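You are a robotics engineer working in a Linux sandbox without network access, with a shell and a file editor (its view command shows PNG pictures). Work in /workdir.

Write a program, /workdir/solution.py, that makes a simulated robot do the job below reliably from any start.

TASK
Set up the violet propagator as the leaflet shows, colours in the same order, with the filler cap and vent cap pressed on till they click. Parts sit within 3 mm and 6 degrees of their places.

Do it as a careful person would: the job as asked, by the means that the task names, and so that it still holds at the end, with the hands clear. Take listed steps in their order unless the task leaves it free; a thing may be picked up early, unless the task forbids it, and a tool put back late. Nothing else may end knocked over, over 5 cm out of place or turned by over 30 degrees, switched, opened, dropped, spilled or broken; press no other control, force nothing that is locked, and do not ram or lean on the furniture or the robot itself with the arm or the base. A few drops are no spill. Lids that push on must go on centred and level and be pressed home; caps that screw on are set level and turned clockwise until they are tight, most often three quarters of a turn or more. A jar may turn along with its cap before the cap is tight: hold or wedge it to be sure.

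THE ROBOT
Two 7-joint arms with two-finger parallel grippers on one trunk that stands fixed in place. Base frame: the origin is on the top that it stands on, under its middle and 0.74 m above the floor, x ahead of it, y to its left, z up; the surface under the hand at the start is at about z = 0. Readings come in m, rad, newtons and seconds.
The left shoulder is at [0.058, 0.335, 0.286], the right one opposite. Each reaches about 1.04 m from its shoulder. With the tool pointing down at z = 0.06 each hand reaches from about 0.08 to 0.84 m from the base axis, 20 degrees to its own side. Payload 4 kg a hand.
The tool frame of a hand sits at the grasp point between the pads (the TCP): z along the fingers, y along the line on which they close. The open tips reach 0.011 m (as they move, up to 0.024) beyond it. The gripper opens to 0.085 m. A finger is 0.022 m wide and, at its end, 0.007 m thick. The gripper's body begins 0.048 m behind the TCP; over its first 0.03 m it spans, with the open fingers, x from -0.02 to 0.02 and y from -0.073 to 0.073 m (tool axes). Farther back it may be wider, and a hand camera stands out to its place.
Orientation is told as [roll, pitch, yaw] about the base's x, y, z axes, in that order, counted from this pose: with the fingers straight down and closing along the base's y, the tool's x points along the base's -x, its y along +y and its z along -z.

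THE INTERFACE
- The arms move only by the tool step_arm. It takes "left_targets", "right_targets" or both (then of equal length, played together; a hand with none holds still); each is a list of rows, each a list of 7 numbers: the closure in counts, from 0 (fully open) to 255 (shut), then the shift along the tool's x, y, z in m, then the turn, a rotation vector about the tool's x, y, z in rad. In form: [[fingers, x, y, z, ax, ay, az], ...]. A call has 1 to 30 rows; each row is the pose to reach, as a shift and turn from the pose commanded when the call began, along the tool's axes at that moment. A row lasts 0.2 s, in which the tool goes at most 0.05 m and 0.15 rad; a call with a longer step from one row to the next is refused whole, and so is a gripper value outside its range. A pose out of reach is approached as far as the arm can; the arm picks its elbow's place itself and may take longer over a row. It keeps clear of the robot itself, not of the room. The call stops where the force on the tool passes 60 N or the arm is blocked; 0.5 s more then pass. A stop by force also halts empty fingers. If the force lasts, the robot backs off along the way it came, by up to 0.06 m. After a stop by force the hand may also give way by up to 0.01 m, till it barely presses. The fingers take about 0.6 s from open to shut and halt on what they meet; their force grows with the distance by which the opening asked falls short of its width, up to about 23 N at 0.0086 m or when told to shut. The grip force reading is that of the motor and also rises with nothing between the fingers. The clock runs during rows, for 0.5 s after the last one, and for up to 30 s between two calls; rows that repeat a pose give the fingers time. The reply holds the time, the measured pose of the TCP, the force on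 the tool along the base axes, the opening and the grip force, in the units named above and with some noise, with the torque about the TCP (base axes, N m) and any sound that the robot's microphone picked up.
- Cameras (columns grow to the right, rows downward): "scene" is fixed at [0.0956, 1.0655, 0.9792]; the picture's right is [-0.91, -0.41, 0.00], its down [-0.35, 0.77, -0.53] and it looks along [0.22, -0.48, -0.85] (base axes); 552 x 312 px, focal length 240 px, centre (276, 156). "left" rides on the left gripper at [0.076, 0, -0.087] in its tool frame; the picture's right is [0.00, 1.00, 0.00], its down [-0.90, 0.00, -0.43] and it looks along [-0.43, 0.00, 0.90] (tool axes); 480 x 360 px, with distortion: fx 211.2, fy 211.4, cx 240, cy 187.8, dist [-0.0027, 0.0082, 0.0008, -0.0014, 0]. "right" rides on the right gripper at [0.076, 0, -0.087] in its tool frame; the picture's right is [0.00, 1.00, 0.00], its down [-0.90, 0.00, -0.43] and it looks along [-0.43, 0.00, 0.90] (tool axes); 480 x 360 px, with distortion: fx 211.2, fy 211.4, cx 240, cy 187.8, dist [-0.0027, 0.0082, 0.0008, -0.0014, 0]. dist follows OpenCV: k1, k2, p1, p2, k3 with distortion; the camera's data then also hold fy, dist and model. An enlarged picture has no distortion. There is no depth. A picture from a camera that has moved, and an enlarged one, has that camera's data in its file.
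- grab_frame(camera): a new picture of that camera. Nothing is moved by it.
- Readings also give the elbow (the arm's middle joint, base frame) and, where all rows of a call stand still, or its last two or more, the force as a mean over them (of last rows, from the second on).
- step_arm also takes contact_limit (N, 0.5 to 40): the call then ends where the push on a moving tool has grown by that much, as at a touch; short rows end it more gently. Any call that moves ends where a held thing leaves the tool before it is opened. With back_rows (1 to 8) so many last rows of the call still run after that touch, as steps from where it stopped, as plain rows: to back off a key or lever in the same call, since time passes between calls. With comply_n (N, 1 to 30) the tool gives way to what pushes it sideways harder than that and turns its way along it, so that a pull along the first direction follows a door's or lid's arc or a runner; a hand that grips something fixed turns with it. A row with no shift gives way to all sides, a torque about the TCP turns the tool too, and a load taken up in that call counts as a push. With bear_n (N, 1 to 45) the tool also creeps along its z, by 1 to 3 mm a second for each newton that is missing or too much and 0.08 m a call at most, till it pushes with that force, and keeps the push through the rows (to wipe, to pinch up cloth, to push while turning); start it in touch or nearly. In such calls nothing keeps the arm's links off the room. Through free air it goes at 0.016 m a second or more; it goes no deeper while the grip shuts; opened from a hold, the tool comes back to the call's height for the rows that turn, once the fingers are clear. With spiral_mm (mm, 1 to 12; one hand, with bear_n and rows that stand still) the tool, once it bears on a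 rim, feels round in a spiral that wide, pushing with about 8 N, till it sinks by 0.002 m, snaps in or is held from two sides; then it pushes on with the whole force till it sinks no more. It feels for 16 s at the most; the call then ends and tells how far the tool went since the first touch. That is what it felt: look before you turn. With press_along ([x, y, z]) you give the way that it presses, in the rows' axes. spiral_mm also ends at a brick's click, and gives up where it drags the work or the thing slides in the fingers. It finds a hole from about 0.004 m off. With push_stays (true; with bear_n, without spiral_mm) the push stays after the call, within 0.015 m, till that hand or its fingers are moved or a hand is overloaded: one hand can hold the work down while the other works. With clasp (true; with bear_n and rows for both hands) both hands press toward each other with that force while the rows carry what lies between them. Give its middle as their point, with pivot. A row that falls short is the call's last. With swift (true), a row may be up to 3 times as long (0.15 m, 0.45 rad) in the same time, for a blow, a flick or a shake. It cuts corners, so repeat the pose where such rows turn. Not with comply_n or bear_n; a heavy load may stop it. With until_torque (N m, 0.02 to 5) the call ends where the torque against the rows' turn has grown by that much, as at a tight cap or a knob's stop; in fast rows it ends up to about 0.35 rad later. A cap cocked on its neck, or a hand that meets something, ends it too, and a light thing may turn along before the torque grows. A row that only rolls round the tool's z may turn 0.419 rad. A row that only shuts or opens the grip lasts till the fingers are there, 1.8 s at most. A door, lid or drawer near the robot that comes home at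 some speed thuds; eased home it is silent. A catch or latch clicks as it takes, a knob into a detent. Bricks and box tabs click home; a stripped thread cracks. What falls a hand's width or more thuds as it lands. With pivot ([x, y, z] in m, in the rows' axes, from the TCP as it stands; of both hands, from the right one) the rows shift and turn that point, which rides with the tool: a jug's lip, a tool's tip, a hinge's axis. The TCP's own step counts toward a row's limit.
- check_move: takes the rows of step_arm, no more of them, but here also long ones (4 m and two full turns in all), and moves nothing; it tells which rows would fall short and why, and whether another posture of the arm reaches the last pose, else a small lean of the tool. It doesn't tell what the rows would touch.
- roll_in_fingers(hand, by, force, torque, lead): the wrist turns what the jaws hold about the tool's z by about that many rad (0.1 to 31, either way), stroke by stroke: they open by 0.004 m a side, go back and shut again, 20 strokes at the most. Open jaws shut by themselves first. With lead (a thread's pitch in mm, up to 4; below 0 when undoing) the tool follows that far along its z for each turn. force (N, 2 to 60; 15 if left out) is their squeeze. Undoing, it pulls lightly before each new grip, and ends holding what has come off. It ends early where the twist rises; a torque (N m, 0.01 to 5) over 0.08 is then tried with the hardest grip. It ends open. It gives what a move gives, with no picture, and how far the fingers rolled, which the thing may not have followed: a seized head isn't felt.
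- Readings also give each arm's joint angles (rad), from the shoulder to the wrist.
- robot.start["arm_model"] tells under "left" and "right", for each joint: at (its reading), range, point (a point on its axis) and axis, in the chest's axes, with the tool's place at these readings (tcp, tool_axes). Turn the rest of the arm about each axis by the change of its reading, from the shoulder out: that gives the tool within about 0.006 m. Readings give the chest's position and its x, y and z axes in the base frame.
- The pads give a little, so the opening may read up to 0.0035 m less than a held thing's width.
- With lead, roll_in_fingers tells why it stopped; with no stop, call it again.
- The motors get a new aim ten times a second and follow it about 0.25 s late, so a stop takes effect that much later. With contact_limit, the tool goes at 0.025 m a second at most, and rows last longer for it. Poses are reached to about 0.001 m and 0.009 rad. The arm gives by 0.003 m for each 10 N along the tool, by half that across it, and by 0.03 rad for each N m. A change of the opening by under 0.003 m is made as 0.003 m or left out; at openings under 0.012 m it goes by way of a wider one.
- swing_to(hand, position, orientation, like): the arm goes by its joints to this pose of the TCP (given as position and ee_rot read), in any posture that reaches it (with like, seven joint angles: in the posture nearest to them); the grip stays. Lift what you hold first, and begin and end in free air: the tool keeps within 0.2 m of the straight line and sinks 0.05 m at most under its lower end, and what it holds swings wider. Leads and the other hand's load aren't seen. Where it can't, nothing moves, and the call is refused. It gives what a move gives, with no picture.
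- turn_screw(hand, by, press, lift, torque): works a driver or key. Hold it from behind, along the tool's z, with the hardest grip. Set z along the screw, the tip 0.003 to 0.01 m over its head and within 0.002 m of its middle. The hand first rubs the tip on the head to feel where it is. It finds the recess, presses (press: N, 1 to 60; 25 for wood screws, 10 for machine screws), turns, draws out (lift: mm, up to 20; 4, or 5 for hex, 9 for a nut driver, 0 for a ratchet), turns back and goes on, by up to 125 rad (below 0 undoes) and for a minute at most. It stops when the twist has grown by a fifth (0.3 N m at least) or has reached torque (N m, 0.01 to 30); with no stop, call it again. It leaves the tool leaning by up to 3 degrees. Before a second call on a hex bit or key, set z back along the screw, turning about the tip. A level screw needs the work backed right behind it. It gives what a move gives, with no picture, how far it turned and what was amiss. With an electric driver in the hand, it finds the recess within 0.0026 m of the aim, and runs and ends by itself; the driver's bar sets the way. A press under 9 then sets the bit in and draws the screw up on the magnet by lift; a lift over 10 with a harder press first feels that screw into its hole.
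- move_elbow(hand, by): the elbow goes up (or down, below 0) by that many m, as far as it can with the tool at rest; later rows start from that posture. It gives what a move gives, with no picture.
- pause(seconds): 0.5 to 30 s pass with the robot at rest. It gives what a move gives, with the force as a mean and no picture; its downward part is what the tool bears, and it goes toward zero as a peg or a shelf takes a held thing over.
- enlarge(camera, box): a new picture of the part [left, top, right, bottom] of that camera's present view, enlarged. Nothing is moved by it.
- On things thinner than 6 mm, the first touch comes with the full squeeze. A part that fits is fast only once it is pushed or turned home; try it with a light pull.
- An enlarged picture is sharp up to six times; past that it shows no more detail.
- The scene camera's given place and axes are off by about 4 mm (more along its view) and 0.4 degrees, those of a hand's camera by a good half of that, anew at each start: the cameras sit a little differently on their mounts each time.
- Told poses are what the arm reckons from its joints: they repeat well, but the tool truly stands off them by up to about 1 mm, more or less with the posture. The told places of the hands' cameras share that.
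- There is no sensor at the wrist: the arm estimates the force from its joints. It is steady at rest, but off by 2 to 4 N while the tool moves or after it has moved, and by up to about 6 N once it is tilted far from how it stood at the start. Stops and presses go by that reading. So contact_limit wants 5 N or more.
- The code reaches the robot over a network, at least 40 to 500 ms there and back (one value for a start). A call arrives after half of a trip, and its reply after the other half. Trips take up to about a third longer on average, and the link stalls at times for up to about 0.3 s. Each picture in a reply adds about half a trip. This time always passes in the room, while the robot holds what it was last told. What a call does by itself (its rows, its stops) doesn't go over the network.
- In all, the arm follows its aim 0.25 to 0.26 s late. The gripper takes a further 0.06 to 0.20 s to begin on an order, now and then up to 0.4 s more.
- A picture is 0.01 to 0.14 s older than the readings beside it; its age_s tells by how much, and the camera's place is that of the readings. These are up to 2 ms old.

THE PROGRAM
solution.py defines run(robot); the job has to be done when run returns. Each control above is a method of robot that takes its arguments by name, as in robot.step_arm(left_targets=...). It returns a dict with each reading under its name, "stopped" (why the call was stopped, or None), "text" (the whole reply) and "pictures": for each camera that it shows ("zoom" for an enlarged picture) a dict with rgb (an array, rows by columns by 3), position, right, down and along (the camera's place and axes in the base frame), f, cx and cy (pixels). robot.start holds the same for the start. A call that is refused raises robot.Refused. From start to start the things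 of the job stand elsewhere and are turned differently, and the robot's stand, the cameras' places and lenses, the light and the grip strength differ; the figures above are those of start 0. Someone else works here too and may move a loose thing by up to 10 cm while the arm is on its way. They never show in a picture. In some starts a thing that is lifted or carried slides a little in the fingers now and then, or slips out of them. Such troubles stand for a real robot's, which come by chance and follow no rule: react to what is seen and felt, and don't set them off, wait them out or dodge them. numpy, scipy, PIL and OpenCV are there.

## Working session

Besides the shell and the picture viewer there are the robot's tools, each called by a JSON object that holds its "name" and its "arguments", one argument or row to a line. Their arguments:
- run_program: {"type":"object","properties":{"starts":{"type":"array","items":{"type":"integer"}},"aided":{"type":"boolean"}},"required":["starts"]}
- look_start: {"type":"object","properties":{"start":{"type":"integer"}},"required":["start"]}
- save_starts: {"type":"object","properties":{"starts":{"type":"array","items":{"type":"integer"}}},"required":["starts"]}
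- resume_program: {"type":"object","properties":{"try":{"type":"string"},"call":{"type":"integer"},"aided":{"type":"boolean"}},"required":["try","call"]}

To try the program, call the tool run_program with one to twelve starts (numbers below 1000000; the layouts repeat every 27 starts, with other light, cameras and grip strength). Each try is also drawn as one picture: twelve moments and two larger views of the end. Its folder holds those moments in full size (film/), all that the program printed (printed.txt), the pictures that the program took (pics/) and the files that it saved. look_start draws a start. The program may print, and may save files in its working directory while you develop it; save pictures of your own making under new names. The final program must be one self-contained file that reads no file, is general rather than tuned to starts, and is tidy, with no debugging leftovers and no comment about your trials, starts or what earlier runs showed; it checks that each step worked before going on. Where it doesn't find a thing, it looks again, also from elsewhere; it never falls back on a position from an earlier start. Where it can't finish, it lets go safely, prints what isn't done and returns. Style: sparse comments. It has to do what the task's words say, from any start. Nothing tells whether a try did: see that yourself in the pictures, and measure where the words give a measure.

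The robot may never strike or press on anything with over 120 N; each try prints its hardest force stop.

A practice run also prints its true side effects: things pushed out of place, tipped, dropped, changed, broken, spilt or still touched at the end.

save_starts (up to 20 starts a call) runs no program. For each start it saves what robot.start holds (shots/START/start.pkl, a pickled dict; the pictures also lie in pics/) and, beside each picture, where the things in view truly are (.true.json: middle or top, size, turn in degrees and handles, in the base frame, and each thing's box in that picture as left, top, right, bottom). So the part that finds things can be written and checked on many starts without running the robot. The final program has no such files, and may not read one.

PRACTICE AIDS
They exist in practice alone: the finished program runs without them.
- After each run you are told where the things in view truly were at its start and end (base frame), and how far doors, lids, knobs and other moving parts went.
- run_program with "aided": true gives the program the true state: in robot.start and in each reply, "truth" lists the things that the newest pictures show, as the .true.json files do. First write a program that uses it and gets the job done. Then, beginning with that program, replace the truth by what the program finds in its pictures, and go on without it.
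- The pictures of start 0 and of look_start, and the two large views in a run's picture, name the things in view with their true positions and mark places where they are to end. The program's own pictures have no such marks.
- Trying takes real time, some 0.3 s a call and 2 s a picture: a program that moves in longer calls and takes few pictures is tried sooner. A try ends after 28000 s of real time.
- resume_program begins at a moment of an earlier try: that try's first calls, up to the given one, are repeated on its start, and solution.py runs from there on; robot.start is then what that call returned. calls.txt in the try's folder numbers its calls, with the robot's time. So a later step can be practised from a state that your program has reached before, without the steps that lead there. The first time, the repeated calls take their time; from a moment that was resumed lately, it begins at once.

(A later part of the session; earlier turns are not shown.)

```bash
cd /workdir; cat src/d_scene.py
```

```text
# ---------------------------------------------------------------- the things on the table

# How far a fitted pose may stray: along x, y and z, then about them.
STANDING = (20 * MM, 20 * MM, 0.3 * MM, 0.003, 0.003, 0.2)
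TUMBLED = (20 * MM, 20 * MM, 10 * MM, 0.3, 0.3, 0.3)
UNSURE = (0, 0, 2 * MM, 0.005, 0.005, 0)
SLOTTED = (1 * MM, 1.2 * MM, 0.3 * MM, 0.1, 0.02, 0.04)
SEATED = (2 * MM, 2 * MM, 2 * MM, 0.05, 0.05, 0.05)
KNOWN = (1 * MM, 1 * MM, 0.3 * MM, 0.001, 0.001, 0.001)
GRIPPED = (1 * MM, 0.3 * MM, 1 * MM, 0.007, 0.027, 0.013)
PINCHED = (0.4 * MM, 0.2 * MM, 0.5 * MM, 0.004, 0.006, 0.004)
HINGED = (0.4 * MM, 0.3 * MM, 0.4 * MM, 0.01, 0.05, 0.01)

QUARTER = np.pi / 2
ROUND, HALF_TURN, ACROSS = np.arange(24) * np.pi / 12, (0, np.pi), (QUARTER, -QUARTER)
PITCHES = np.arange(-7, 8) * 0.15
WORKPLACE = np.array([0.3, 0.35, 0])
SIDEWAYS, OVER, FACE_UP = (0, QUARTER, 0), (0, np.pi, 0), (QUARTER, 0, 0)


@dataclass
class Hold:
    """A way to take a part. Sizes are in mm."""

    pinch: tuple               # the place for the finger tips
    width: float               # between the fingers
    yaws: tuple = (0,)         # turns of the hand
    side: tuple = (0, 0, 0)    # the turn from the part's top to the side that the hand comes from
    deep: float = 0.0          # how far the tips go past the pinch
    give: tuple = GRIPPED
    lean: float = 0.0          # the least that the hand has to lean

    @property
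    def point(self):
        return np.array(self.pinch) * MM

    def fits(self, opening):
        return max(self.width - 5.5, 0.8) < opening / MM < self.width + 2.5

    def grasp(self, yaw, pitch):
        """The tool's pose on the part; a leaning finger has its lowest corner near the pinch."""
        pose = tool((0, 0, 0), 0, pitch)
        tips = 10 * MM * np.array([np.sign(pitch) * (np.cos(2 * pitch) - np.cos(pitch)), 0, abs(np.sin(pitch))])
        pose = shifted(pose, tips - pose[:3, 2] * tip_reach(self.width * MM) - UP * self.deep * MM)
        return frame(self.point, turn(self.side) @ turn(UP * yaw)) @ pose


@dataclass(eq=False)
class Thing:
    """A thing of the kit. Sizes are in mm, in its own frame, or in its support's for seat."""

    name: str
    shape: Shape
    colour: str = None
    alike: tuple = (0,)        # turns that make no difference to it
    holds: tuple = ()
    falls: tuple = ()          # turns after which it lies still on the table
    support: str = None
    seat: tuple = None
    entry: float = 0.0         # the height over its seat at which it is about to touch
    clear: float = 0.0         # the height over its seat at which it passes over the rest
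    play: tuple = (1, 1)       # how far off it may come down, along x and y
    home: float = 8.0          # it is in, if it first bears no higher over its seat
    blind: bool = False        # it hides its seat when it is close to it
    clicks: bool = False

    def __post_init__(self):
        self.upright = flat(0, 0, 8 * MM * (self.shape is LABEL))
        self.stances = [self.upright] + [self.shape.laid(about) for about in self.falls]
        self.stance = self.upright
        self.pose = self.hold = self.rides = None
        self.held = self.done = self.lost = self.upset = False

    @property
    def middle(self):
        return apply(self.pose, self.shape.middle)

    @property
    def corners(self):
        return apply(self.pose, self.shape.corners)

    @property
    def slotted(self):
        return self.shape is LABEL and tilt_of(self.stance) < 0.3

    @property
    def handle(self):
        """Points round the piece of it that the fingers take."""
        pinch, near = self.holds[0].point, NECK.corners if self.shape is DOME else self.shape.corners
        return apply(self.pose, pinch + 1.2 * (near - pinch).clip(-0.06, 0.06))

    @property
    def overhead(self):
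        """How far the hand has to rise from it to be clear."""
        return self.corners[:, 2].max() - apply(self.pose, self.hold.point)[2] + 0.022

    @cached_property
    def grasps(self):
        """All poses of the tool on it, each with its hold and with how little it is liked."""
        return [(hold, hold.grasp(yaw, pitch), 3 * bool(rank) + 2 * np.cos(yaw) ** 2 * (self.shape is DOME))
                for rank, hold in enumerate(self.holds) for yaw in hold.yaws for pitch in PITCHES[abs(PITCHES) >= hold.lean]]

    def turns(self, stance):
        """Whether a turn on the table makes a difference to it in this stance."""
        return self.alike is not ROUND or abs(stance[2, 2]) < 0.9

    def nearest(self, pose):
        """Of the poses that are alike to this one, that which is turned most like its own."""
        return max((pose @ flat(0, 0, 0, angle) for angle in self.alike),
                   key=lambda other: other[:3, 0] @ self.pose[:3, 0])


def kit():
    """The parts in the order in which the leaflet puts them together, the trough first."""
    pot = [Hold((0, 0, 37), 52), Hold((0, 0, 41), 52, HALF_TURN, SIDEWAYS, 8)]
    label = [Hold((0, 0, 27), 2, give=PINCHED), Hold((0, 0, 34), 26, ACROSS, FACE_UP, 2, HINGED, 0.4)]
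    filler = [Hold((0, 0, 7), 23.6), Hold((0, 0, 8), 23.6, HALF_TURN, SIDEWAYS, 6), Hold((0, 0, 11), 23.6, side=OVER)]
    vent = [Hold((0, 0, 3), 38), Hold((0, 0, 6), 38, HALF_TURN, SIDEWAYS, 8), Hold((0, 0, 10), 38, side=OVER)]
    return [
        Thing("trough", TROUGH, "green", HALF_TURN),
        Thing("holder", HOLDER, "grey", holds=[Hold((0, 14, 45), 7.6, ACROSS)],
              support="trough", seat=(0, 0, 4), entry=47, clear=70, home=5),
        *(Thing(f"{colour} pot", POT, colour, ROUND, pot, [(0, 1.34, 0)],
                support="holder", seat=(x, HOLE_Y, 6.7), entry=36, clear=55, play=(1.5, 1.5))
          for colour, x in zip(ORDER, PLACES_X)),
        *(Thing(f"{colour} label", LABEL, colour, HALF_TURN, label, [FACE_UP],
                support="holder", seat=(x, SLOT_Y, 40), entry=15, clear=35, play=(1, 0.3))
          for colour, x in zip(ORDER, PLACES_X)),
        Thing("filler cap", FILLER, "red", ROUND, filler, [SIDEWAYS, OVER],
              support="holder", seat=(0, FILLER_Y, 40), entry=10, clear=35, play=(0.5, 0.5), home=5, clicks=True),
        Thing("dome", DOME, None, HALF_TURN, [Hold((0, 0, 78), 34, ROUND[:12])],
              support="trough", seat=(0, 0, 40), entry=9, clear=70, play=(0.5, 0.5), home=3.5, blind=True),
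        Thing("vent cap", VENT, "green", ROUND, vent, [SIDEWAYS, OVER],
              support="dome", seat=(0, 0, 87.3), entry=10, clear=62, play=(0.5, 0.5), home=4.5, blind=True, clicks=True)]


def colour_share(fit, views):
    """The share of a shape's visible surface that has its colour."""
    hits, back = [], inv(fit.pose)
    for view in views:
        outline = np.clip(view.project(apply(fit.pose, fit.shape.corners)), 0, view.size - 1)
        pixels = np.stack(np.meshgrid(*np.linspace(outline.min(0), outline.max(0), 32)[1:-1].T), -1).reshape(-1, 2)
        met, points = fit.shape.coloured(apply(back, view.eye), apply(back, view.ground(pixels, 0)))
        points = apply(fit.pose, points[met])
        hits += list(view.at(view.colours[fit.colour], points[view.shows(points, fit.blockers)]))
    return np.sum(hits) / max(len(hits), 8)


def plainness(fit, views):
    """How evenly a round shape's top is shaded, from 0 to 1."""
    top = apply(fit.pose, np.vstack([ring(0, 0, part * fit.shape.high[0] / MM, fit.shape.high[2] / MM)
                                     for part in (0.2, 0.4, 0.6, 0.8)]))
    spreads = [view.at(view.tint[..., 1], top).std() for view in views if view.shows(top).all()]
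    return 1 / (1 + (np.median(spreads or [0.2]) / 0.2) ** 4)


def best_covers(shape, score, starts, turning, rising=False):
    """Distinct poses at which the shape covers its colour best, with their scores."""
    swing, kept = 3 / shape.length * turning, []
    found = [climb(score, pose, min(shape.length / 5, 0.03), swing, np.eye(3)[:2 + rising])
             for pose in sorted(starts, key=score, reverse=True)[:8 + 4 * turning]]
    for value, pose in sorted(found, key=lambda entry: -entry[0]):
        if all(gap(pose, other) > 0.01 or turning and norm(turn_of(pose @ inv(other))) > 0.45 for _, other in kept):
            kept.append((value, pose))
    return kept[:3]


def rim_search(views, skip, centre, radius, half_x, half_y):
    """Distinct poses at which a pale outline of this size may lie on the table."""
    cell = 3 * MM
    count = int(radius / cell)
    axis = np.arange(-count, count + 1) * cell
    grid = np.stack([*np.meshgrid(axis + centre[0], axis + centre[1]), np.full((len(axis),) * 2, cell / 2)], -1)
    total, weight = np.zeros((2, len(axis), len(axis)), np.float32)
    for view, hidden in zip(views, skip):
        pixels = view.project(grid).astype(np.float32)
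        pale = cv2.remap(view.tint[..., 2] - view.tint[..., 0] * 0.8, pixels, None, cv2.INTER_LINEAR)
        ridge = cv2.morphologyEx(cv2.GaussianBlur(pale, (0, 0), 0.8), cv2.MORPH_TOPHAT, np.ones((7, 7)))
        shown = cv2.erode(cv2.remap(1 - hidden.astype(np.float32), pixels, None, cv2.INTER_NEAREST), np.ones((5, 5)))
        shown /= norm(grid - view.eye, axis=2) ** 3
        total += np.minimum(ridge, 0.15) * shown
        weight += shown
    ridge = total / (weight + 1e-6)
    ridge -= cv2.blur(ridge, (9, 9)) * (weight > 0)
    a, b, found = round(half_x / cell), round(half_y / cell), []
    for degrees in range(0, 180, 2):
        rotation = cv2.getRotationMatrix2D((count, count), degrees, 1)
        turned = cv2.warpAffine(ridge, rotation, ridge.shape)
        long = cv2.dilate(cv2.blur(turned, (a, 1)), np.ones((3, 1)))
        short = cv2.dilate(cv2.blur(turned, (1, 2 * b)), np.ones((1, 3)))
        sides = [np.roll(long, (j * b, i * a // 2), (0, 1)) for i in (-1, 1) for j in (-1, 1)]
        sides += [np.roll(short, i * a, 1) for i in (-1, 1)]
        score = sum(np.log(np.maximum(side, 0) + 0.002) for side in sides)
        for _ in range(3):
            _, best, _, where = cv2.minMaxLoc(score)
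            cv2.circle(score, where, 12, -99, -1)
            x, y = (cv2.invertAffineTransform(rotation) @ (*where, 1) - count) * cell + centre[:2]
            found.append((best, flat(x, y, 0, np.radians(degrees))))
    kept = []
    for _, pose in sorted(found, key=lambda entry: -entry[0]):
        if all(gap(pose, other) > 0.04 for other in kept):
            kept.append(pose)
    return kept


def raised_points(views):
    """Points above the table that two pictures agree on."""
    sift, features, points = cv2.SIFT_create(contrastThreshold=0.02), [], [np.zeros((0, 3))]
    for view in views:
        grey = cv2.normalize(view.tint.mean(2), None, 0, 255, cv2.NORM_MINMAX, cv2.CV_8U)
        spots, marks = sift.detectAndCompute(grey, view.open.astype(np.uint8))
        if len(spots) > 2:
            rays = np.c_[(cv2.KeyPoint_convert(spots) - view.centre) / view.f, np.ones(len(spots))]
            features.append((view.eye, (rays / norm(rays, axis=1)[:, None]) @ view.pose[:3, :3].T, marks))
    for (eye_a, rays_a, marks_a), (eye_b, rays_b, marks_b) in itertools.combinations(features, 2):
        pairs = np.array([(m.queryIdx, m.trainIdx) for m, n in cv2.BFMatcher().knnMatch(marks_a, marks_b, 2)
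                          if m.distance < 0.8 * n.distance], int).reshape(-1, 2)
        a, b = rays_a[pairs[:, 0]], rays_b[pairs[:, 1]]
        normal = np.cross(a, b)
        sine = norm(normal, axis=1) + 1e-9
        far = np.sum(np.cross(eye_b - eye_a, b) * normal, 1) / sine ** 2
        met = (np.abs(normal @ (eye_b - eye_a)) / sine < 4 * MM) & (sine > 0.12) & (far > 0.1) & (far < 1.0)
        points.append((eye_a + a * far[:, None])[met])
    points = np.vstack(points)
    return points[(points[:, 2] > 0.02) & (points[:, 2] < 0.28)]


def leaflets_among(points):
    """Leaning sheets through the points: the pose of each foot's middle, and its half width."""
    found = []
    while len(points) > 12:
        best = np.zeros(len(points), bool)
        for yaw in np.radians(np.arange(360)):
            depth = points @ (-np.sin(yaw), np.cos(yaw), -LEAN)
            near = np.abs(depth[:, None] - depth[::1 + len(depth) // 60]) < 7 * MM
            if near.sum(0).max() > best.sum():
                best, best_yaw = near[:, near.sum(0).argmax()], yaw
        along = points @ (np.cos(best_yaw), np.sin(best_yaw), 0)
        window = best & (np.abs(along - along[best, None] - 0.2) < 0.21)
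        best = window[window.sum(1).argmax()]
        if best.sum() < 12 or np.ptp(points[best, 2]) < 0.08:
            break
        depth = points @ (-np.sin(best_yaw), np.cos(best_yaw), -LEAN)
        slope, offset = np.polyfit(along[best], depth[best], 1)
        low, high = along[best].min(), along[best].max()
        middle = (low + high) / 2
        pose = flat(0, 0, 0, best_yaw) @ flat(middle, offset + slope * middle, 0, slope)
        found.append((pose, np.clip(0.41 - (high - low) / 2, 0.21, 0.26)))
        points = points[np.abs(apply(inv(pose), points)[:, 0]) > 0.25]
    return found


class Scene:
    def __init__(self):
        self.things = {thing.name: thing for thing in kit() + [Thing("stand", STAND)]}
        self.leaflets, self.clutter, self.visited, self.places = [], [], [], []

    def __getitem__(self, name):
        return self.things[name]

    def others(self, *left_out):
        return [thing for thing in self.things.values() if thing.pose is not None and thing not in left_out]

    def riders(self, thing):
        return [other for other in self.others(thing) if thing.pose is not None and thing.rides and other.rides == thing.rides]

    def load(self, thing):
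        """The corners of what has been set on a thing, as far as it stands out of it."""
        top = thing.shape.solids[0].corners[:, 2].max()
        return [np.maximum(apply(inv(thing.pose) @ other.pose, solid.corners), (-1, -1, top))
                for other in self.riders(thing) if other.done for solid in other.shape.bulk]

    def seat(self, thing):
        return self[thing.support].pose @ flat(*np.array(thing.seat) * MM)

    def place(self, thing, pose):
        """Notes where a thing is, and so where those are that move with it."""
        for other in self.riders(thing):
            other.pose = level(pose @ inv(thing.pose)) @ other.pose
        thing.pose, thing.lost = pose, False
        self.visited.append(thing.corners[:, :2])

    def blockers(self, thing, pose):
        """What may hide a thing, if it is at pose."""
        riders = self.riders(thing)
        poses = {other: level(pose @ inv(thing.pose)) @ other.pose if other in riders else other.pose
                 for other in self.others(thing)}
        return [(other.shape.cover, at, 0.3 * MM if other.held else 1 * MM) for other, at in poses.items()
                if gap(at, pose) < (other.shape.length + thing.shape.length) / 2 + 0.12]

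    def fit(self, thing, pose, views, reach, give=STANDING, rest=None, shape=None, **options):
        rest = slid(thing.stance, pose) if rest is None else rest
        give = give if views[0].camera.fitted else np.maximum(give, UNSURE)
        fit = Fit(shape or thing.shape, thing.colour, pose, give, self.blockers(thing, pose), rest, **options)
        fit.settle(views, reach)
        dome = self["dome"]
        if thing.colour and not (thing.shape is TROUGH and (dome.held or dome.done)):
            fit.share = colour_share(fit, views)
        fit.score = fit.support ** 3 * fit.share ** 0.5
        return fit

    def refit(self, thing, views, reach):
        if not thing.slotted:
            return self.fit(thing, thing.pose, views, reach)
        slots = [thing.nearest(self["stand"].pose @ flat(x * MM, 0) @ thing.upright) for x in STAND_X]
        slot = next((slot for slot in slots if gap(slot, thing.pose) < 0.015), slid(thing.stance, thing.pose))
        return self.fit(thing, slot, views, max(reach, 5 * MM), SLOTTED, slot, pivot=UP * 7 * MM)

    def measure(self, thing, views):
        """The best fit of a thing at its place, or near it if it may have been moved."""
        fit, starts = self.refit(thing, views, 5 * MM), []
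        if fit.score < 0.7 and thing.shape.length > 0.1:
            starts += [thing.pose @ flat(x * MM, y * MM) for x, y in ((12, 0), (-12, 0), (24, 0), (-24, 0), (0, 12), (0, -12))]
        if fit.score < (0.7 if starts else 0.25) and thing.shape is not STAND:
            starts += [other.pose for other in self.search(thing, views[:1], thing.middle, 0.15)]
        others = [self.fit(thing, pose, views, 5 * MM) for pose in starts]
        better = [other for other in others if other.score > 1.15 * fit.score and other.hits > fit.hits]
        return max([fit] + better, key=lambda fit: fit.score)

    def taken(self, view, thing):
        """The pixels that the hand, a leaflet or another thing like this one accounts for."""
        mask = ~view.open
        for pose, half in self.leaflets:
            mask |= view.paint([sheet(half)], pose)
        for other in self.others(thing, *self.riders(thing)):
            if other.held or thing.colour in (other.colour, None) or other.shape is POT and thing.colour in ("green", "grey"):
                mask |= view.paint(other.shape.cover + other.shape.solids, other.pose, 3 * MM)
        return mask

    @staticmethod
    def guesses(thing, stance, views, skip, centre, radius):
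        """Poses in a stance that put the thing on a patch of its colour."""
        shape, guesses = thing.shape, []
        heights = apply(stance, shape.corners)[:, 2]
        for view, hidden in zip(views, skip):
            own, light = view.colours[thing.colour] & ~hidden, (view.tint - view.camera.table).mean(2)
            patches = [own & (light < limit) for limit in ((9, -0.15, -0.5) if thing.colour == "grey" else (9,))]
            patches += [view.colours["green"] & ~hidden] * (shape is POT)
            for middle, yaw, length in itertools.chain(*(
                    blobs(view, patch, heights.min() + (0.1 if shape is HOLDER else 0.75) * np.ptp(heights)) for patch in patches)):
                pose = flat(*middle, 0, yaw) @ frame((0, 0, stance[2, 3]), stance[:3, :3])
                pose[:2, 3] += middle - apply(pose, shape.middle)[:2]
                if (0.25 < length / shape.length < 2.4 and norm(middle - centre[:2]) < radius + shape.length / 2
                        and all(gap(pose, other) > 8 * MM for other in guesses)):
                    guesses.append(pose)
        turns = ROUND[::4] if abs(stance[2, 2]) < 0.9 else {HOLDER: HALF_TURN, LABEL: ROUND[:12:4]}.get(shape, (0,))
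        return [frame(middle) @ flat(0, 0, 0, angle) @ frame(-middle) @ pose
                for pose in guesses for middle in [apply(pose, shape.middle)] for angle in turns]

    def plausibility(self, thing, fit):
        """Small if a tumbled part would hang in the air there, or lie where a strange thing stands."""
        points = apply(fit.pose, thing.shape.skin[::10])
        air = min([points[:, 2].min()] + [solid.distance(apply(inv(other.pose), points)).min()
                                          for other in self.others(thing) for solid in other.shape.bulk])
        strange = any(norm(spot - fit.middle[:2]) < 0.02 for spot in self.clutter)
        return (1 - 0.9 * strange) / (1 + (max(air, 0) / 0.01) ** 2)

    def search(self, thing, views, centre, radius, tumbled=False):
        """Fits of a thing within radius of centre, the likeliest first.

        If it may have tumbled, it is also tried lying down and resting on other things.
        """
        shape, skip, fits = thing.shape, [self.taken(view, thing) for view in views], []
        for stance in thing.stances if tumbled else [thing.stance]:
            if shape is DOME:
                outlines = rim_search(views, skip, centre, radius + 0.18, 162 * MM, 54 * MM)[:int(2 + 15 * radius)]
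                found = [(0.25, self.fit(thing, pose, views, 12 * MM).pose) for pose in outlines]
            else:
                starts = [pose for floor in ((0, 0.04, 0.11) if tumbled else (0,))
                          for pose in self.guesses(thing, shifted(stance, UP * floor), views, skip, centre, radius)]
                cover = partial(overlap, shape, thing.colour, views, skip, load=self.load(thing))
                found = best_covers(shape, cover, starts, thing.turns(stance), tumbled)
            for score, pose in found:
                free = tumbled and self.fit(thing, pose, views, 8 * MM, TUMBLED, pose)
                pose = slid(stance, free.pose if tumbled else pose)
                fit = self.fit(thing, pose, views, 6 * MM, rest=pose)
                if tumbled and free.score > 1.3 * fit.score:
                    fit, free.rest = free, free.pose
                fit.score *= score * (plainness(fit, views) if shape is VENT and stance is thing.upright else 1)
                fit.score *= self.plausibility(thing, fit) if tumbled else 1
                fits.append(fit)
        return sorted(fits, key=lambda fit: -fit.score)

    def search_labels(self, views, centre, radius):
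        """Finds the labels as the row in which their stand holds them."""
        skip, starts = [], []
        for view in views:
            skip.append(~view.open)
            for pot in self.others():
                if pot.shape is POT:
                    skip[-1] |= view.paint(POT.cover, pot.pose, 3 * MM)
            spots = [(colour, middle) for colour in ORDER
                     for middle, _, length in blobs(view, view.colours[colour] & ~skip[-1], 0.045)
                     if length < 0.05 and norm(middle - centre[:2]) < radius]
            for (colour_a, a), (colour_b, b) in itertools.combinations(spots, 2):
                steps = round(norm(b - a) / 0.04)
                if 1 <= steps <= 3 and colour_a != colour_b:
                    pose = flat(*(a + b) / 2, 8 * MM, np.arctan2(*(b - a)[::-1]))
                    starts += [pose @ flat(0.04 * (k - (3 - steps) / 2), 0) for k in range(4 - steps)]
        best = 0.9
        for _, row in best_covers(ROW, partial(overlap, ROW, "label", views, skip), starts, True):
            places = [row @ flat(x * MM, 0) for x in STAND_X]
            scores = np.sqrt([[overlap(LABEL, colour, views, skip, place) for place in places] for colour in ORDER])
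            match = linear_sum_assignment(scores, maximize=True)
            if scores[match].sum() > best:
                best = scores[match].sum()
                for colour, k in zip(ORDER, match[1]):
                    self[f"{colour} label"].pose, self[f"{colour} label"].rides = places[k], "stand"
                self["stand"].pose, self["stand"].rides = shifted(row, -UP * 8 * MM), "stand"
        return best > 0.9

    def search_clutter(self, views, bases):
        """Coloured things that are no part of the kit, as spots on the table."""
        spots = np.mgrid[-0.3:0.8:0.01, -0.6:1.3:0.01, 0.015:0.02].reshape(3, -1).T
        seen, strange = np.zeros((2, len(spots)))
        for view in views:
            known = ~view.open | view.paint(MAST + bases, np.eye(4))
            for pose, half in self.leaflets:
                known |= view.paint([sheet(half)], pose)
            for thing in self.others():
                known |= view.paint(thing.shape.cover + thing.shape.solids, thing.pose, 6 * MM)
            shown = view.frames(spots)
            shown[shown] = ~view.at(known, spots[shown])
            seen += shown
            strange[shown] += view.at(view.colours["yellow"] | view.colours["green"], spots[shown])
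        self.clutter = list(spots[(strange > 0.5 * seen) & (strange > 1), :2])

    def take_stock(self, views, bases):
        """Finds all things in a sweep's pictures; gives whether each was seen clearly."""
        self.leaflets = leaflets_among(raised_points(views))
        loose = [thing for thing in self.things.values() if thing.shape not in (LABEL, STAND)]
        for thing in self.things.values():
            thing.pose = thing.rides = None
        for thing in loose:
            fits = self.search(thing, views, WORKPLACE, 0.85)
            thing.lost = True
            if fits and fits[0].score > 0.015:
                self.place(thing, fits[0].pose)
        self["trough"].rides = "trough"
        found = self.search_labels(views, WORKPLACE, 0.85)
        self.places = [thing.middle[:2] for thing in self.others()]
        self.search_clutter(views, bases)
        return found and not any(thing.lost for thing in loose)
```

```bash
cd /workdir; cat src/e_room.py tools/tail_dev.py tools/last.sh
```

```text
# ---------------------------------------------------------------- keeping clear

DICE = np.random.default_rng(0)


class Room:
    """What one arm has to keep clear of, as maps of heights with ever wider margins."""

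    CORNER, CELLS = np.array([-0.8, -1.2]), (2000, 2800)
    COSTS = {25: 0.0, 15: 0.1, 8: 0.4, 4: 1.0, 2: 2.0, 0: 5.0}

    def __init__(self, scene, arm, other_body, left_out=()):
        self.arm, self.other = arm, other_body
        blocks = [apply(thing.pose, solid.corners) for thing in scene.others(*left_out) for solid in thing.shape.bulk]
        blocks += [apply(pose, rect(0, 97 + z * LEAN / 2, half / MM, 97 - z * LEAN / 2, z + 12))
                   for pose, half in scene.leaflets for z in range(0, 265, 12)]
        blocks += [ring(*spot / MM, 20, 135) for spot in scene.clutter]
        self.walls = ConvexHull(np.vstack([block[:, :2] for block in blocks] + scene.visited)).equations
        backs = [inv(pose @ flat(0, 0.19))[1] for pose, _ in scene.leaflets]
        self.backs = [back for back in backs if (np.vstack(scene.visited) @ back[:2]).max() + back[3] < 0.03]
        blocks += [solid.corners for solid in MAST]
        blocks += [ring(*foot[:2] / MM, 50, 340) for foot in (arm.kin.shoulder, other_body[0])]
        outlines = sorted(((int(np.ceil(block[:, 2].max() / MM)), cv2.convexHull(self.cells(block)[:, ::-1].copy()))
                           for block in blocks), key=lambda entry: entry[0])
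        self.heights = {}
        for margin in (55, *self.COSTS):
            self.heights[margin] = heights = np.zeros(self.CELLS, np.int16)
            for top, outline in outlines:
                cv2.fillConvexPoly(heights, outline, top)
                cv2.polylines(heights, [outline], True, top, max(1, 2 * margin))

    def cells(self, points):
        return np.clip(np.round((points[:, :2] - self.CORNER) / MM), 0, np.array(self.CELLS) - 1).astype(np.int32)

    def free(self, points, margin, upward=1.0):
        i, j = self.cells(points).T
        return bool(np.all(points[:, 2] / MM - margin * upward > self.heights[margin][i, j]))

    def outside(self, points):
        """How far the points stand out of the space that is known to have no wall in it."""
        return max(0.0, (points[:, :2] @ self.walls[:, :2].T + self.walls[:, 2]).max())

    def leeway(self, joints):
        """What the links have to spare before the mast and from the other arm; below 0 if they meet anything.

        A wall is taken to stand right behind the leaflets.
        """
        body = self.arm.body(joints)
        if not self.free(body[24:-3], 55) or any((body @ back[:3]).max() + back[3] > -0.07 for back in self.backs):
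            return -1.0
        return min(np.hypot(np.maximum(body[:-3, 0], 0), body[:-3, 1]).min() - 0.1, cdist(body, self.other).min() - 0.125)

    def rate(self, pose, widths, lift):
        """The cost of having the hand at pose and straight above it, with the joint angles."""
        cost = 0.0
        for width in widths:
            hand = hand_points(round(width / MM))
            upward = np.clip((hand[:, 2].max() - hand[:, 2] - 0.01) / 0.05, 0, 1)
            points = apply(pose, hand) + UP * 2 * MM
            cost = max(cost, next((c for m, c in self.COSTS.items() if self.free(points, m, upward)), np.inf))
        outside = self.outside(points[::20])
        if cost == np.inf or outside > 0.12:
            return np.inf, None
        postures = []
        for height in (0, lift):
            postures.append(self.arm.kin.posture(shifted(pose, UP * height)))
            leeway = -1 if postures[-1] is None else self.leeway(postures[-1])
            if leeway < 0:
                return np.inf, None
            cost += 40 * max(0, 0.03 - leeway)
        spare = np.min(np.abs(np.array(postures)[:, :, None] - self.arm.kin.range))
        return cost + 20 * outside + 8 * max(0, 0.25 - spare) + 3 * max(0, 0.7 - postures[1][3]), postures[0]

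    def passable(self, start, end, margin):
        arm = self.arm
        points = hand_points(round(arm.width / MM))[::2]
        if arm.held:
            points = np.vstack([points, apply(arm.grip, arm.held.shape.skin[::2])])
        tilt = max(tilt_of(arm.kin.forward(joints)[0] @ arm.grip) for joints in (start, end)) if arm.held else 0
        count = int(np.max(np.abs(end - start) * (50, 50, 40, 40, 25, 25, 15)) * (15 / margin) ** 0.5) + 1
        for part in DICE.permutation(np.linspace(0, 1, count + 1)):
            joints = start + part * (end - start)
            pose = arm.kin.forward(joints)[0]
            world = apply(pose, points)
            if (not self.free(world, margin) or self.outside(world[::20]) > 0.13 or self.leeway(joints) < 0
                    or arm.held and tilt_of(pose @ arm.grip) > tilt + 0.4):
                return False
        return True

    def waypoint(self, start, end):
        """A posture somewhere between two others, or None."""
        arm = self.arm
        along, turned = (arm.kin.forward(start + part * (end - start))[0] for part in DICE.uniform(-0.1, 1.1, 2))
        if arm.held:
            like = arm.kin.forward((start, end)[DICE.integers(2)])[0]
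            turned = flat(0, 0, 0, yaw_of(turned) - yaw_of(like)) @ like
        bearing = arm.kin.bearing(along[:3, 3]) + DICE.normal(0, 0.2)
        position = arm.kin.around(bearing, DICE.uniform(0.14, 0.66), DICE.uniform(0.12, 0.42))
        return arm.kin.posture(frame(position, turned[:3, :3]))

    def route(self, goal):
        """Postures that lead from over the hand's place to over the goal."""
        arm, ends = self.arm, []
        for pose in (arm.pose, goal):
            lifted = [(rise, arm.kin.posture(shifted(pose, UP * rise), 0.02)) for rise in (0, 0.03, 0.06, 0.1, 0.16, 0.24)]
            ends.append([(rise, joints) for rise, joints in lifted if joints is not None])
        ends[0] = [(0, arm.joints)] + [entry for entry in ends[0] if entry[0]]
        for margin, extra in ((15, 0), (15, 100), (8, 250), (4, 250)) if ends[1] else ():
            entries = ends[0] + ends[1] + [(0, self.waypoint(arm.joints, ends[1][0][1])) for _ in range(extra)]
            role = [0] * len(ends[0]) + [1] * len(ends[1]) + [2] * extra
            kept = [k for k, (_, joints) in enumerate(entries) if joints is not None and self.passable(joints, joints, margin)]
            nodes = np.array([entries[k][1] for k in kept]).reshape(-1, 7)
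            costs = np.full((len(kept) + 2,) * 2, np.inf)
            costs[:-2, :-2] = cdist(nodes, nodes, w=(1, 4, 1, 1, 0.5, 0.5, 0.3)) + 0.3
            for node, k in enumerate(kept):
                if role[k] < 2:
                    costs[node, role[k] - 2] = costs[role[k] - 2, node] = 0.01 + 6 * entries[k][0]
            checked = set()
            for _ in range(3000):
                before = dijkstra(costs, indices=len(kept), return_predecessors=True)[1]
                if before[-1] < 0:
                    break
                path = [before[-1]]
                while before[path[0]] != len(kept):
                    path.insert(0, before[path[0]])
                for a, b in zip(path, path[1:]):
                    if (a, b) not in checked and not self.passable(nodes[a], nodes[b], margin):
                        costs[a, b] = costs[b, a] = np.inf
                        break
                    checked.add((a, b))
                else:
                    return entries[kept[path[0]]][0], nodes[path]
        raise NoWay(f"the {arm.name} arm finds no free way")

    def travel(self, goal):
        arm = self.arm
        for _ in range(2):
            rise, knots = self.route(goal)
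            if not rise:
                break
            arm.rise(rise)
        for start, end in zip(knots, knots[1:]):
            hops = int(np.max(np.abs(end - start) / (0.8, 0.8, 1.5, 1.2, 1.5, 1.5, 2.6))) + 1
            for joints in np.linspace(start, end, hops + 1)[1:]:
                arm.swing(joints)
        if gap(arm.pose, goal) > 4 * MM:
            arm.go(goal)

    def viewpoint(self, point, distance, dislikes):
        """A free pose of the tool that aims the camera at point, past what the hand holds."""
        arm, options = self.arm, []
        aim = distance * np.array([0, -0.4 if arm.held else -0.15, 1])
        for yaw, pitch in itertools.product(np.arange(16) * np.pi / 8, (-0.3, 0, 0.25, 0.5, 0.75, 1.0)):
            pose = tool((0, 0, 0), yaw, pitch)
            pose[:3, 3] = point - apply(pose @ MOUNT, aim)
            cost, joints = self.rate(pose, [arm.width], 0.02)
            if cost < 1 and self.passable(joints, joints, 15):
                cost = 3 * cost + sum(dislike(pose) for dislike in dislikes) + 0.15 * norm(joints - arm.joints)
                options.append((cost, len(options), pose))
        if not options:
            raise NoWay(f"the {arm.name} arm finds no place to look from")
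        return min(options)[2]


# ======== development only ========
import re, pickle, os, time, traceback
LOG={'n':0,'views':[],'calls':0,'pivots':[],'quiet':0}
def F(a,k=1): return np.array2string(np.array(a)*1.0,precision=k,suppress_small=True,separator=',').replace(' ','')
def PD(a,b):
    d=inv(a)@b; return F(d[:3,3]/MM)+F(np.degrees(turn_of(d)))
LOGF=open('log.txt','w'); _print=print
def print(*a,**k):
    if k: return _print(*a,**k)
    _print(*a); say('PRINT',*a)
def say(*a): print('%4d %6.1f'%(LOG['calls'],LOG.get('t',0)),*a,file=LOGF,flush=True)
_note=Arm.note
def note(s,r):
    _note(s,r); LOG['t']=r['t']
Arm.note=note
_call=Arm.call
def call(s,control,**k):
    p0=s.pose; c0=getattr(s,'c0',0); s.c0=s.closure
    try: _call(s,control,**k)
    except s.robot.Refused as e: say('   REFUSED',e,F(s.joints,2),k.get('like') and F(k['like'],2),F(s.pose[:3,3],3),k.get('position') and F(k['position'],3)); raise
    except Trouble as e: say('   STOP',control,(s.stopped or '')[-130:-45],F(p0[:3,3]/MM),F(s.pose[:3,3]/MM),'w %.1f'%(s.width/MM),*[l for l in s.text.splitlines() if 'heard' in l]); raise
    finally: LOG['calls']+=1
    opts={a:b for a,b in k.items() if a not in('left_targets','right_targets','hand','position','orientation','like')}
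    snd=[l for l in s.text.splitlines() if any(w in l.lower() for w in ('click','thud','sound','heard','crack','snap'))]
    if opts or s.stopped or snd or (s.closure==255 and c0!=255): say('   ',s.name[0],control,opts,'moved',F((s.pose-p0)[:3,3]/MM),'z %.1f'%(s.pose[2,3]/MM),'F',F(s.force),'w %.1f'%(s.width/MM),re.sub(r'stopped in row (\d+) .*the force on the tool changed.*',r'TOUCH\1',s.stopped or '')[:200],*snd)
Arm.call=call
_look=Arm.look
def look(s,*a,**k):
    v=_look(s,*a,**k); LOG['calls']+=1; v.id=LOG['calls']; return v
Arm.look=look
_vinit=View.__init__
def vinit(s,picture,camera,width):
    _vinit(s,picture,camera,width); s.raw=(picture,width)
View.__init__=vinit
def keep(f,views,p,reach):
    LOG['views'].append(([v.id for v in views],[v.raw for v in views],views[0].camera.fix.copy(),views[0].camera.table,[k for k,x in globals().items() if x is f.shape][0]+'/'+str(f.colour),p,f.pose,f.rest,f.firmness,reach,f.blockers and [([x.corners for x in b[0]],b[1],b[2]) for b in f.blockers]))
    LOG['pivots'].append(f.pivot)
_settle,_refine=Fit.settle,Fit.refine
def settle(f,views,reach):
    p=f.pose; _settle(f,views,reach)
    if len(views)<8: keep(f,views,p,reach)
def refine(f,views,reaches,camera=None):
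    p=f.pose; _refine(f,views,reaches,camera)
    if camera: keep(f,views,p,reaches[0]); say('  calib#%d'%(len(LOG['views'])-1),F(camera.fix[:3,3]/MM),F(turn_of(camera.fix)*1e3),'sup %.2f'%f.support)
Fit.settle,Fit.refine=settle,refine
_fit=Scene.fit
def fit(s,thing,pose,views,*a,**k):
    f=_fit(s,thing,pose,views,*a,**k)
    if len(views)<8 and not LOG['quiet']:
        rel=' seat '+PD(s.seat(thing),f.pose) if thing.support and s[thing.support].pose is not None and gap(s.seat(thing),f.pose)<.09 else ''
        say('  fit#%d'%(len(LOG['views'])-1),thing.name,'sup %.2f col %.2f'%(f.support,f.share),'at',F(f.pose[:3,3]/MM),'%.1f'%np.degrees(yaw_of(f.pose)),'chg',PD(pose,f.pose),rel)
    return f
Scene.fit=fit
_lower=Job.lower
def lower(arm,h):
    r=_lower(arm,h); say('  LEFT %.1f of %.1f'%(r/MM,h/MM),arm.held.name if arm.held else 'tips'); return r
Job.lower=staticmethod(lower)
def quiet(name):
    old=getattr(Scene,name)
    def new(s,thing,*a,**k):
        LOG['quiet']+=1; n0=len(LOG['views'])
        try: r=old(s,thing,*a,**k)
        finally: LOG['quiet']-=1
        if not LOG['quiet']:
            def no(f): return next((i for i in range(n0,len(LOG['views'])) if LOG['views'][i][6] is f.pose),-1)
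            for f in (r[:2] if isinstance(r,list) else [r]):
                say('  %s#%d'%(name,no(f)),thing.name,'score %.2f sup %.2f col %.2f'%(f.score,f.support,f.share),'at',F(f.pose[:3,3]/MM),'%.1f'%np.degrees(yaw_of(f.pose)),'tilt %.0f'%np.degrees(tilt_of(f.pose)),*(['chg',PD(thing.pose,thing.nearest(f.pose))] if name=='measure' else ['free'*(f.rest is f.pose)]))
        return r
    setattr(Scene,name,new)
quiet('search'); quiet('measure')
_cs=Job.seated
def cs(s,arm,t):
    r=_cs(s,arm,t); say('  SEAT',t.name,r); return r
Job.seated=cs
_cg=Job.check_grip
def cg(s,arm,*a):
    g=arm.grip; _cg(s,arm,*a); d=arm.grip@inv(g); p=arm.held.hold.point; say('  GRIP',arm.held.name,F((apply(arm.grip,p)-apply(g,p))/MM),F(np.degrees(turn_of(d))))
Job.check_grip=cg
_sweep=Job.sweep
def sweep(s):
    V=_sweep(s); say('SWEEP',len(V))
    if not os.path.exists('survey.pkl'): pickle.dump((s.left.robot.start.get('arm_model'),None,[v.raw[0] for v in V]),open('survey.pkl','wb'))
    return V
Job.sweep=sweep
_plan=Job.plan
def plan(s,thing):
    t=time.process_time(); p=_plan(s,thing); h=thing.pose@p[2]
    say('PLAN',thing.name,p[0].name,'hold',[x is p[1] for x in thing.holds].index(True),'yaw %.0f'%np.degrees(yaw_of(h)),'pitch %.0f'%np.degrees(np.arcsin(h[2,0])),'inpart %.0f'%(180-np.degrees(tilt_of(p[2]))),'%.1fs'%(time.process_time()-t))
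    return p
Job.plan=plan
def wrap_state(name):
    old=getattr(Job,name)
    def new(s,*a,**k):
        if name in('seek','put_down'): say(name.upper(),getattr(a[0],'name',''))
        r=old(s,*a,**k)
        st=dict(things={n:{k:getattr(t,k) for k in ('pose','rides','stance','held','done','lost','upset')} for n,t in s.scene.things.items()},holds={n:[x is t.hold for x in t.holds].index(True) for n,t in s.scene.things.items() if t.hold},scene={k:getattr(s.scene,k) for k in ('leaflets','clutter','visited','places')},
            arms=[dict(cam=vars(a.camera),closure=a.closure,held=a.held and a.held.name,grip=a.grip,joints=a.joints,width=a.width) for a in s.arms],model=s.left.robot.start.get('arm_model'))
        pickle.dump(st,open('state%03d.pkl'%LOG['calls'],'wb')); say('STATE after',name,*[x.name for x in a if isinstance(x,Thing)])
        if name=='take' and DROPS.get(a[0].name): fumble(r,DROPS[a[0].name].pop(0))
        return r
    setattr(Job,name,new)
DROPS={}
def fumble(arm,how):
    """(dx,dy,dz,turn about tool y): moves by that in world axes and opens at 2/3 of the way"""
    d=inv(arm.pose)@shifted(arm.pose,np.array(how[:3]))@twist((0,0,0,0,how[3],0)); way=np.r_[d[:3,3],turn_of(d)]; n=max(5,int(abs(how[3])/.12)+1)
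    rows=[[255 if k<n-1 else 0,*map(float,way*k/n)] for k in range(1,n+1)]+[[0,*map(float,way)]]*2+[[255,*map(float,way)]]*4
    say('FUMBLE',arm.held.name,how); arm.call('step_arm',left_targets=rows)
for _n in ('prepare','take','set_in','seek','put_down'): wrap_state(_n)
def restore(job,st):
    for n,d in st['things'].items():
        t=job.scene[n]; vars(t).update(d)
        if np.allclose(t.stance,t.upright): t.stance=t.upright
    for n,k in st['holds'].items(): job.scene[n].hold=job.scene[n].holds[k]
    vars(job.scene).update(st['scene'])
    for a,d in zip(job.arms,st['arms']):
        vars(a.camera).update(d['cam']); a.closure=d['closure']; a.held=d['held'] and job.scene[d['held']]; a.grip=d['grip']
def run(robot):
    try:
        if RESUME: robot.start.setdefault('arm_model',RESUME['model']); LOG['calls']=RESUME['calls']
        job=Job(robot)
        if RESUME: restore(job,RESUME)
        else: job.prepare()
        try: MAIN(job)
        except Trouble as e: say('GAVE UP',e)
        job.finish()
    except Exception: say(traceback.format_exc()); _print(traceback.format_exc()[-160:])
    pickle.dump([v+(p,) for v,p in zip(LOG['views'],LOG['pivots'])],open('fits.pkl','wb'))
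RESUME=None
def MAIN(job): job.assemble()
_swing=Arm.swing; Arm.swing=lambda s,j: swing(s,j)
def mislead(job,dx,dy,yaw):
    t=job.scene['trough']; job.scene.place(t,t.pose@flat(dx*MM,dy*MM,0,np.radians(yaw))); job.scene.visited.pop(); say('MISLEAD',dx,dy,yaw)
SWING_DROPS={}

def swing(s,joints):
    far=s.held and SWING_DROPS.get(s.held.name)
    if not far: return _swing(s,joints)
    d=gap(s.pose,s.kin.forward(joints)[0])
    if d<far:
        SWING_DROPS[s.held.name]=max(far-d,.02); return _swing(s,joints)
    del SWING_DROPS[s.held.name]
    e=inv(s.pose)@s.kin.forward(s.joints+far/d*(joints-s.joints))[0]; way=np.r_[e[:3,3],turn_of(e)]
    n=max(3,int(far/.025)+1,int(norm(way[3:])/.13)+1); c=round(np.interp(s.held.hold.width+8,(0,4.4,18.4,52.4,85.1),(255,240,200,100,0)))
    rows=[[255 if k<n-1 else c,*map(float,way*k/n)] for k in range(1,n+1)]+[[c,*map(float,way)]]*2+[[255,*map(float,way)]]*4
    say('FUMBLE',s.held.name,'at',F((s.pose@e@s.grip)[:3,3]/MM,0)); s.call('step_arm',**{s.name+'_targets':rows[-30:]})
#!/bin/bash
# last.sh [n] : digest of the newest run
d=$(ls -d /workdir/runs/* | tail -1)
grep -E "${2:-##|STOP|LEFT|GAVE|Error|measure|REFUSED|PRINT|SEEK|search|MISLEAD|FUMBLE|PLAN|PUT_DOWN|SEAT|spiral|heard}" $d/log.txt | awk '!(/search/ && $1==p){print} /search/{p=$1}' | sed -E 's/ +/ /g; s/\{[^}]*\}//; s/ tilt 0//; s/\]\[[-0-9.,]*\]$/]/' | cut -c1-135 | head -${1:-45}
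```

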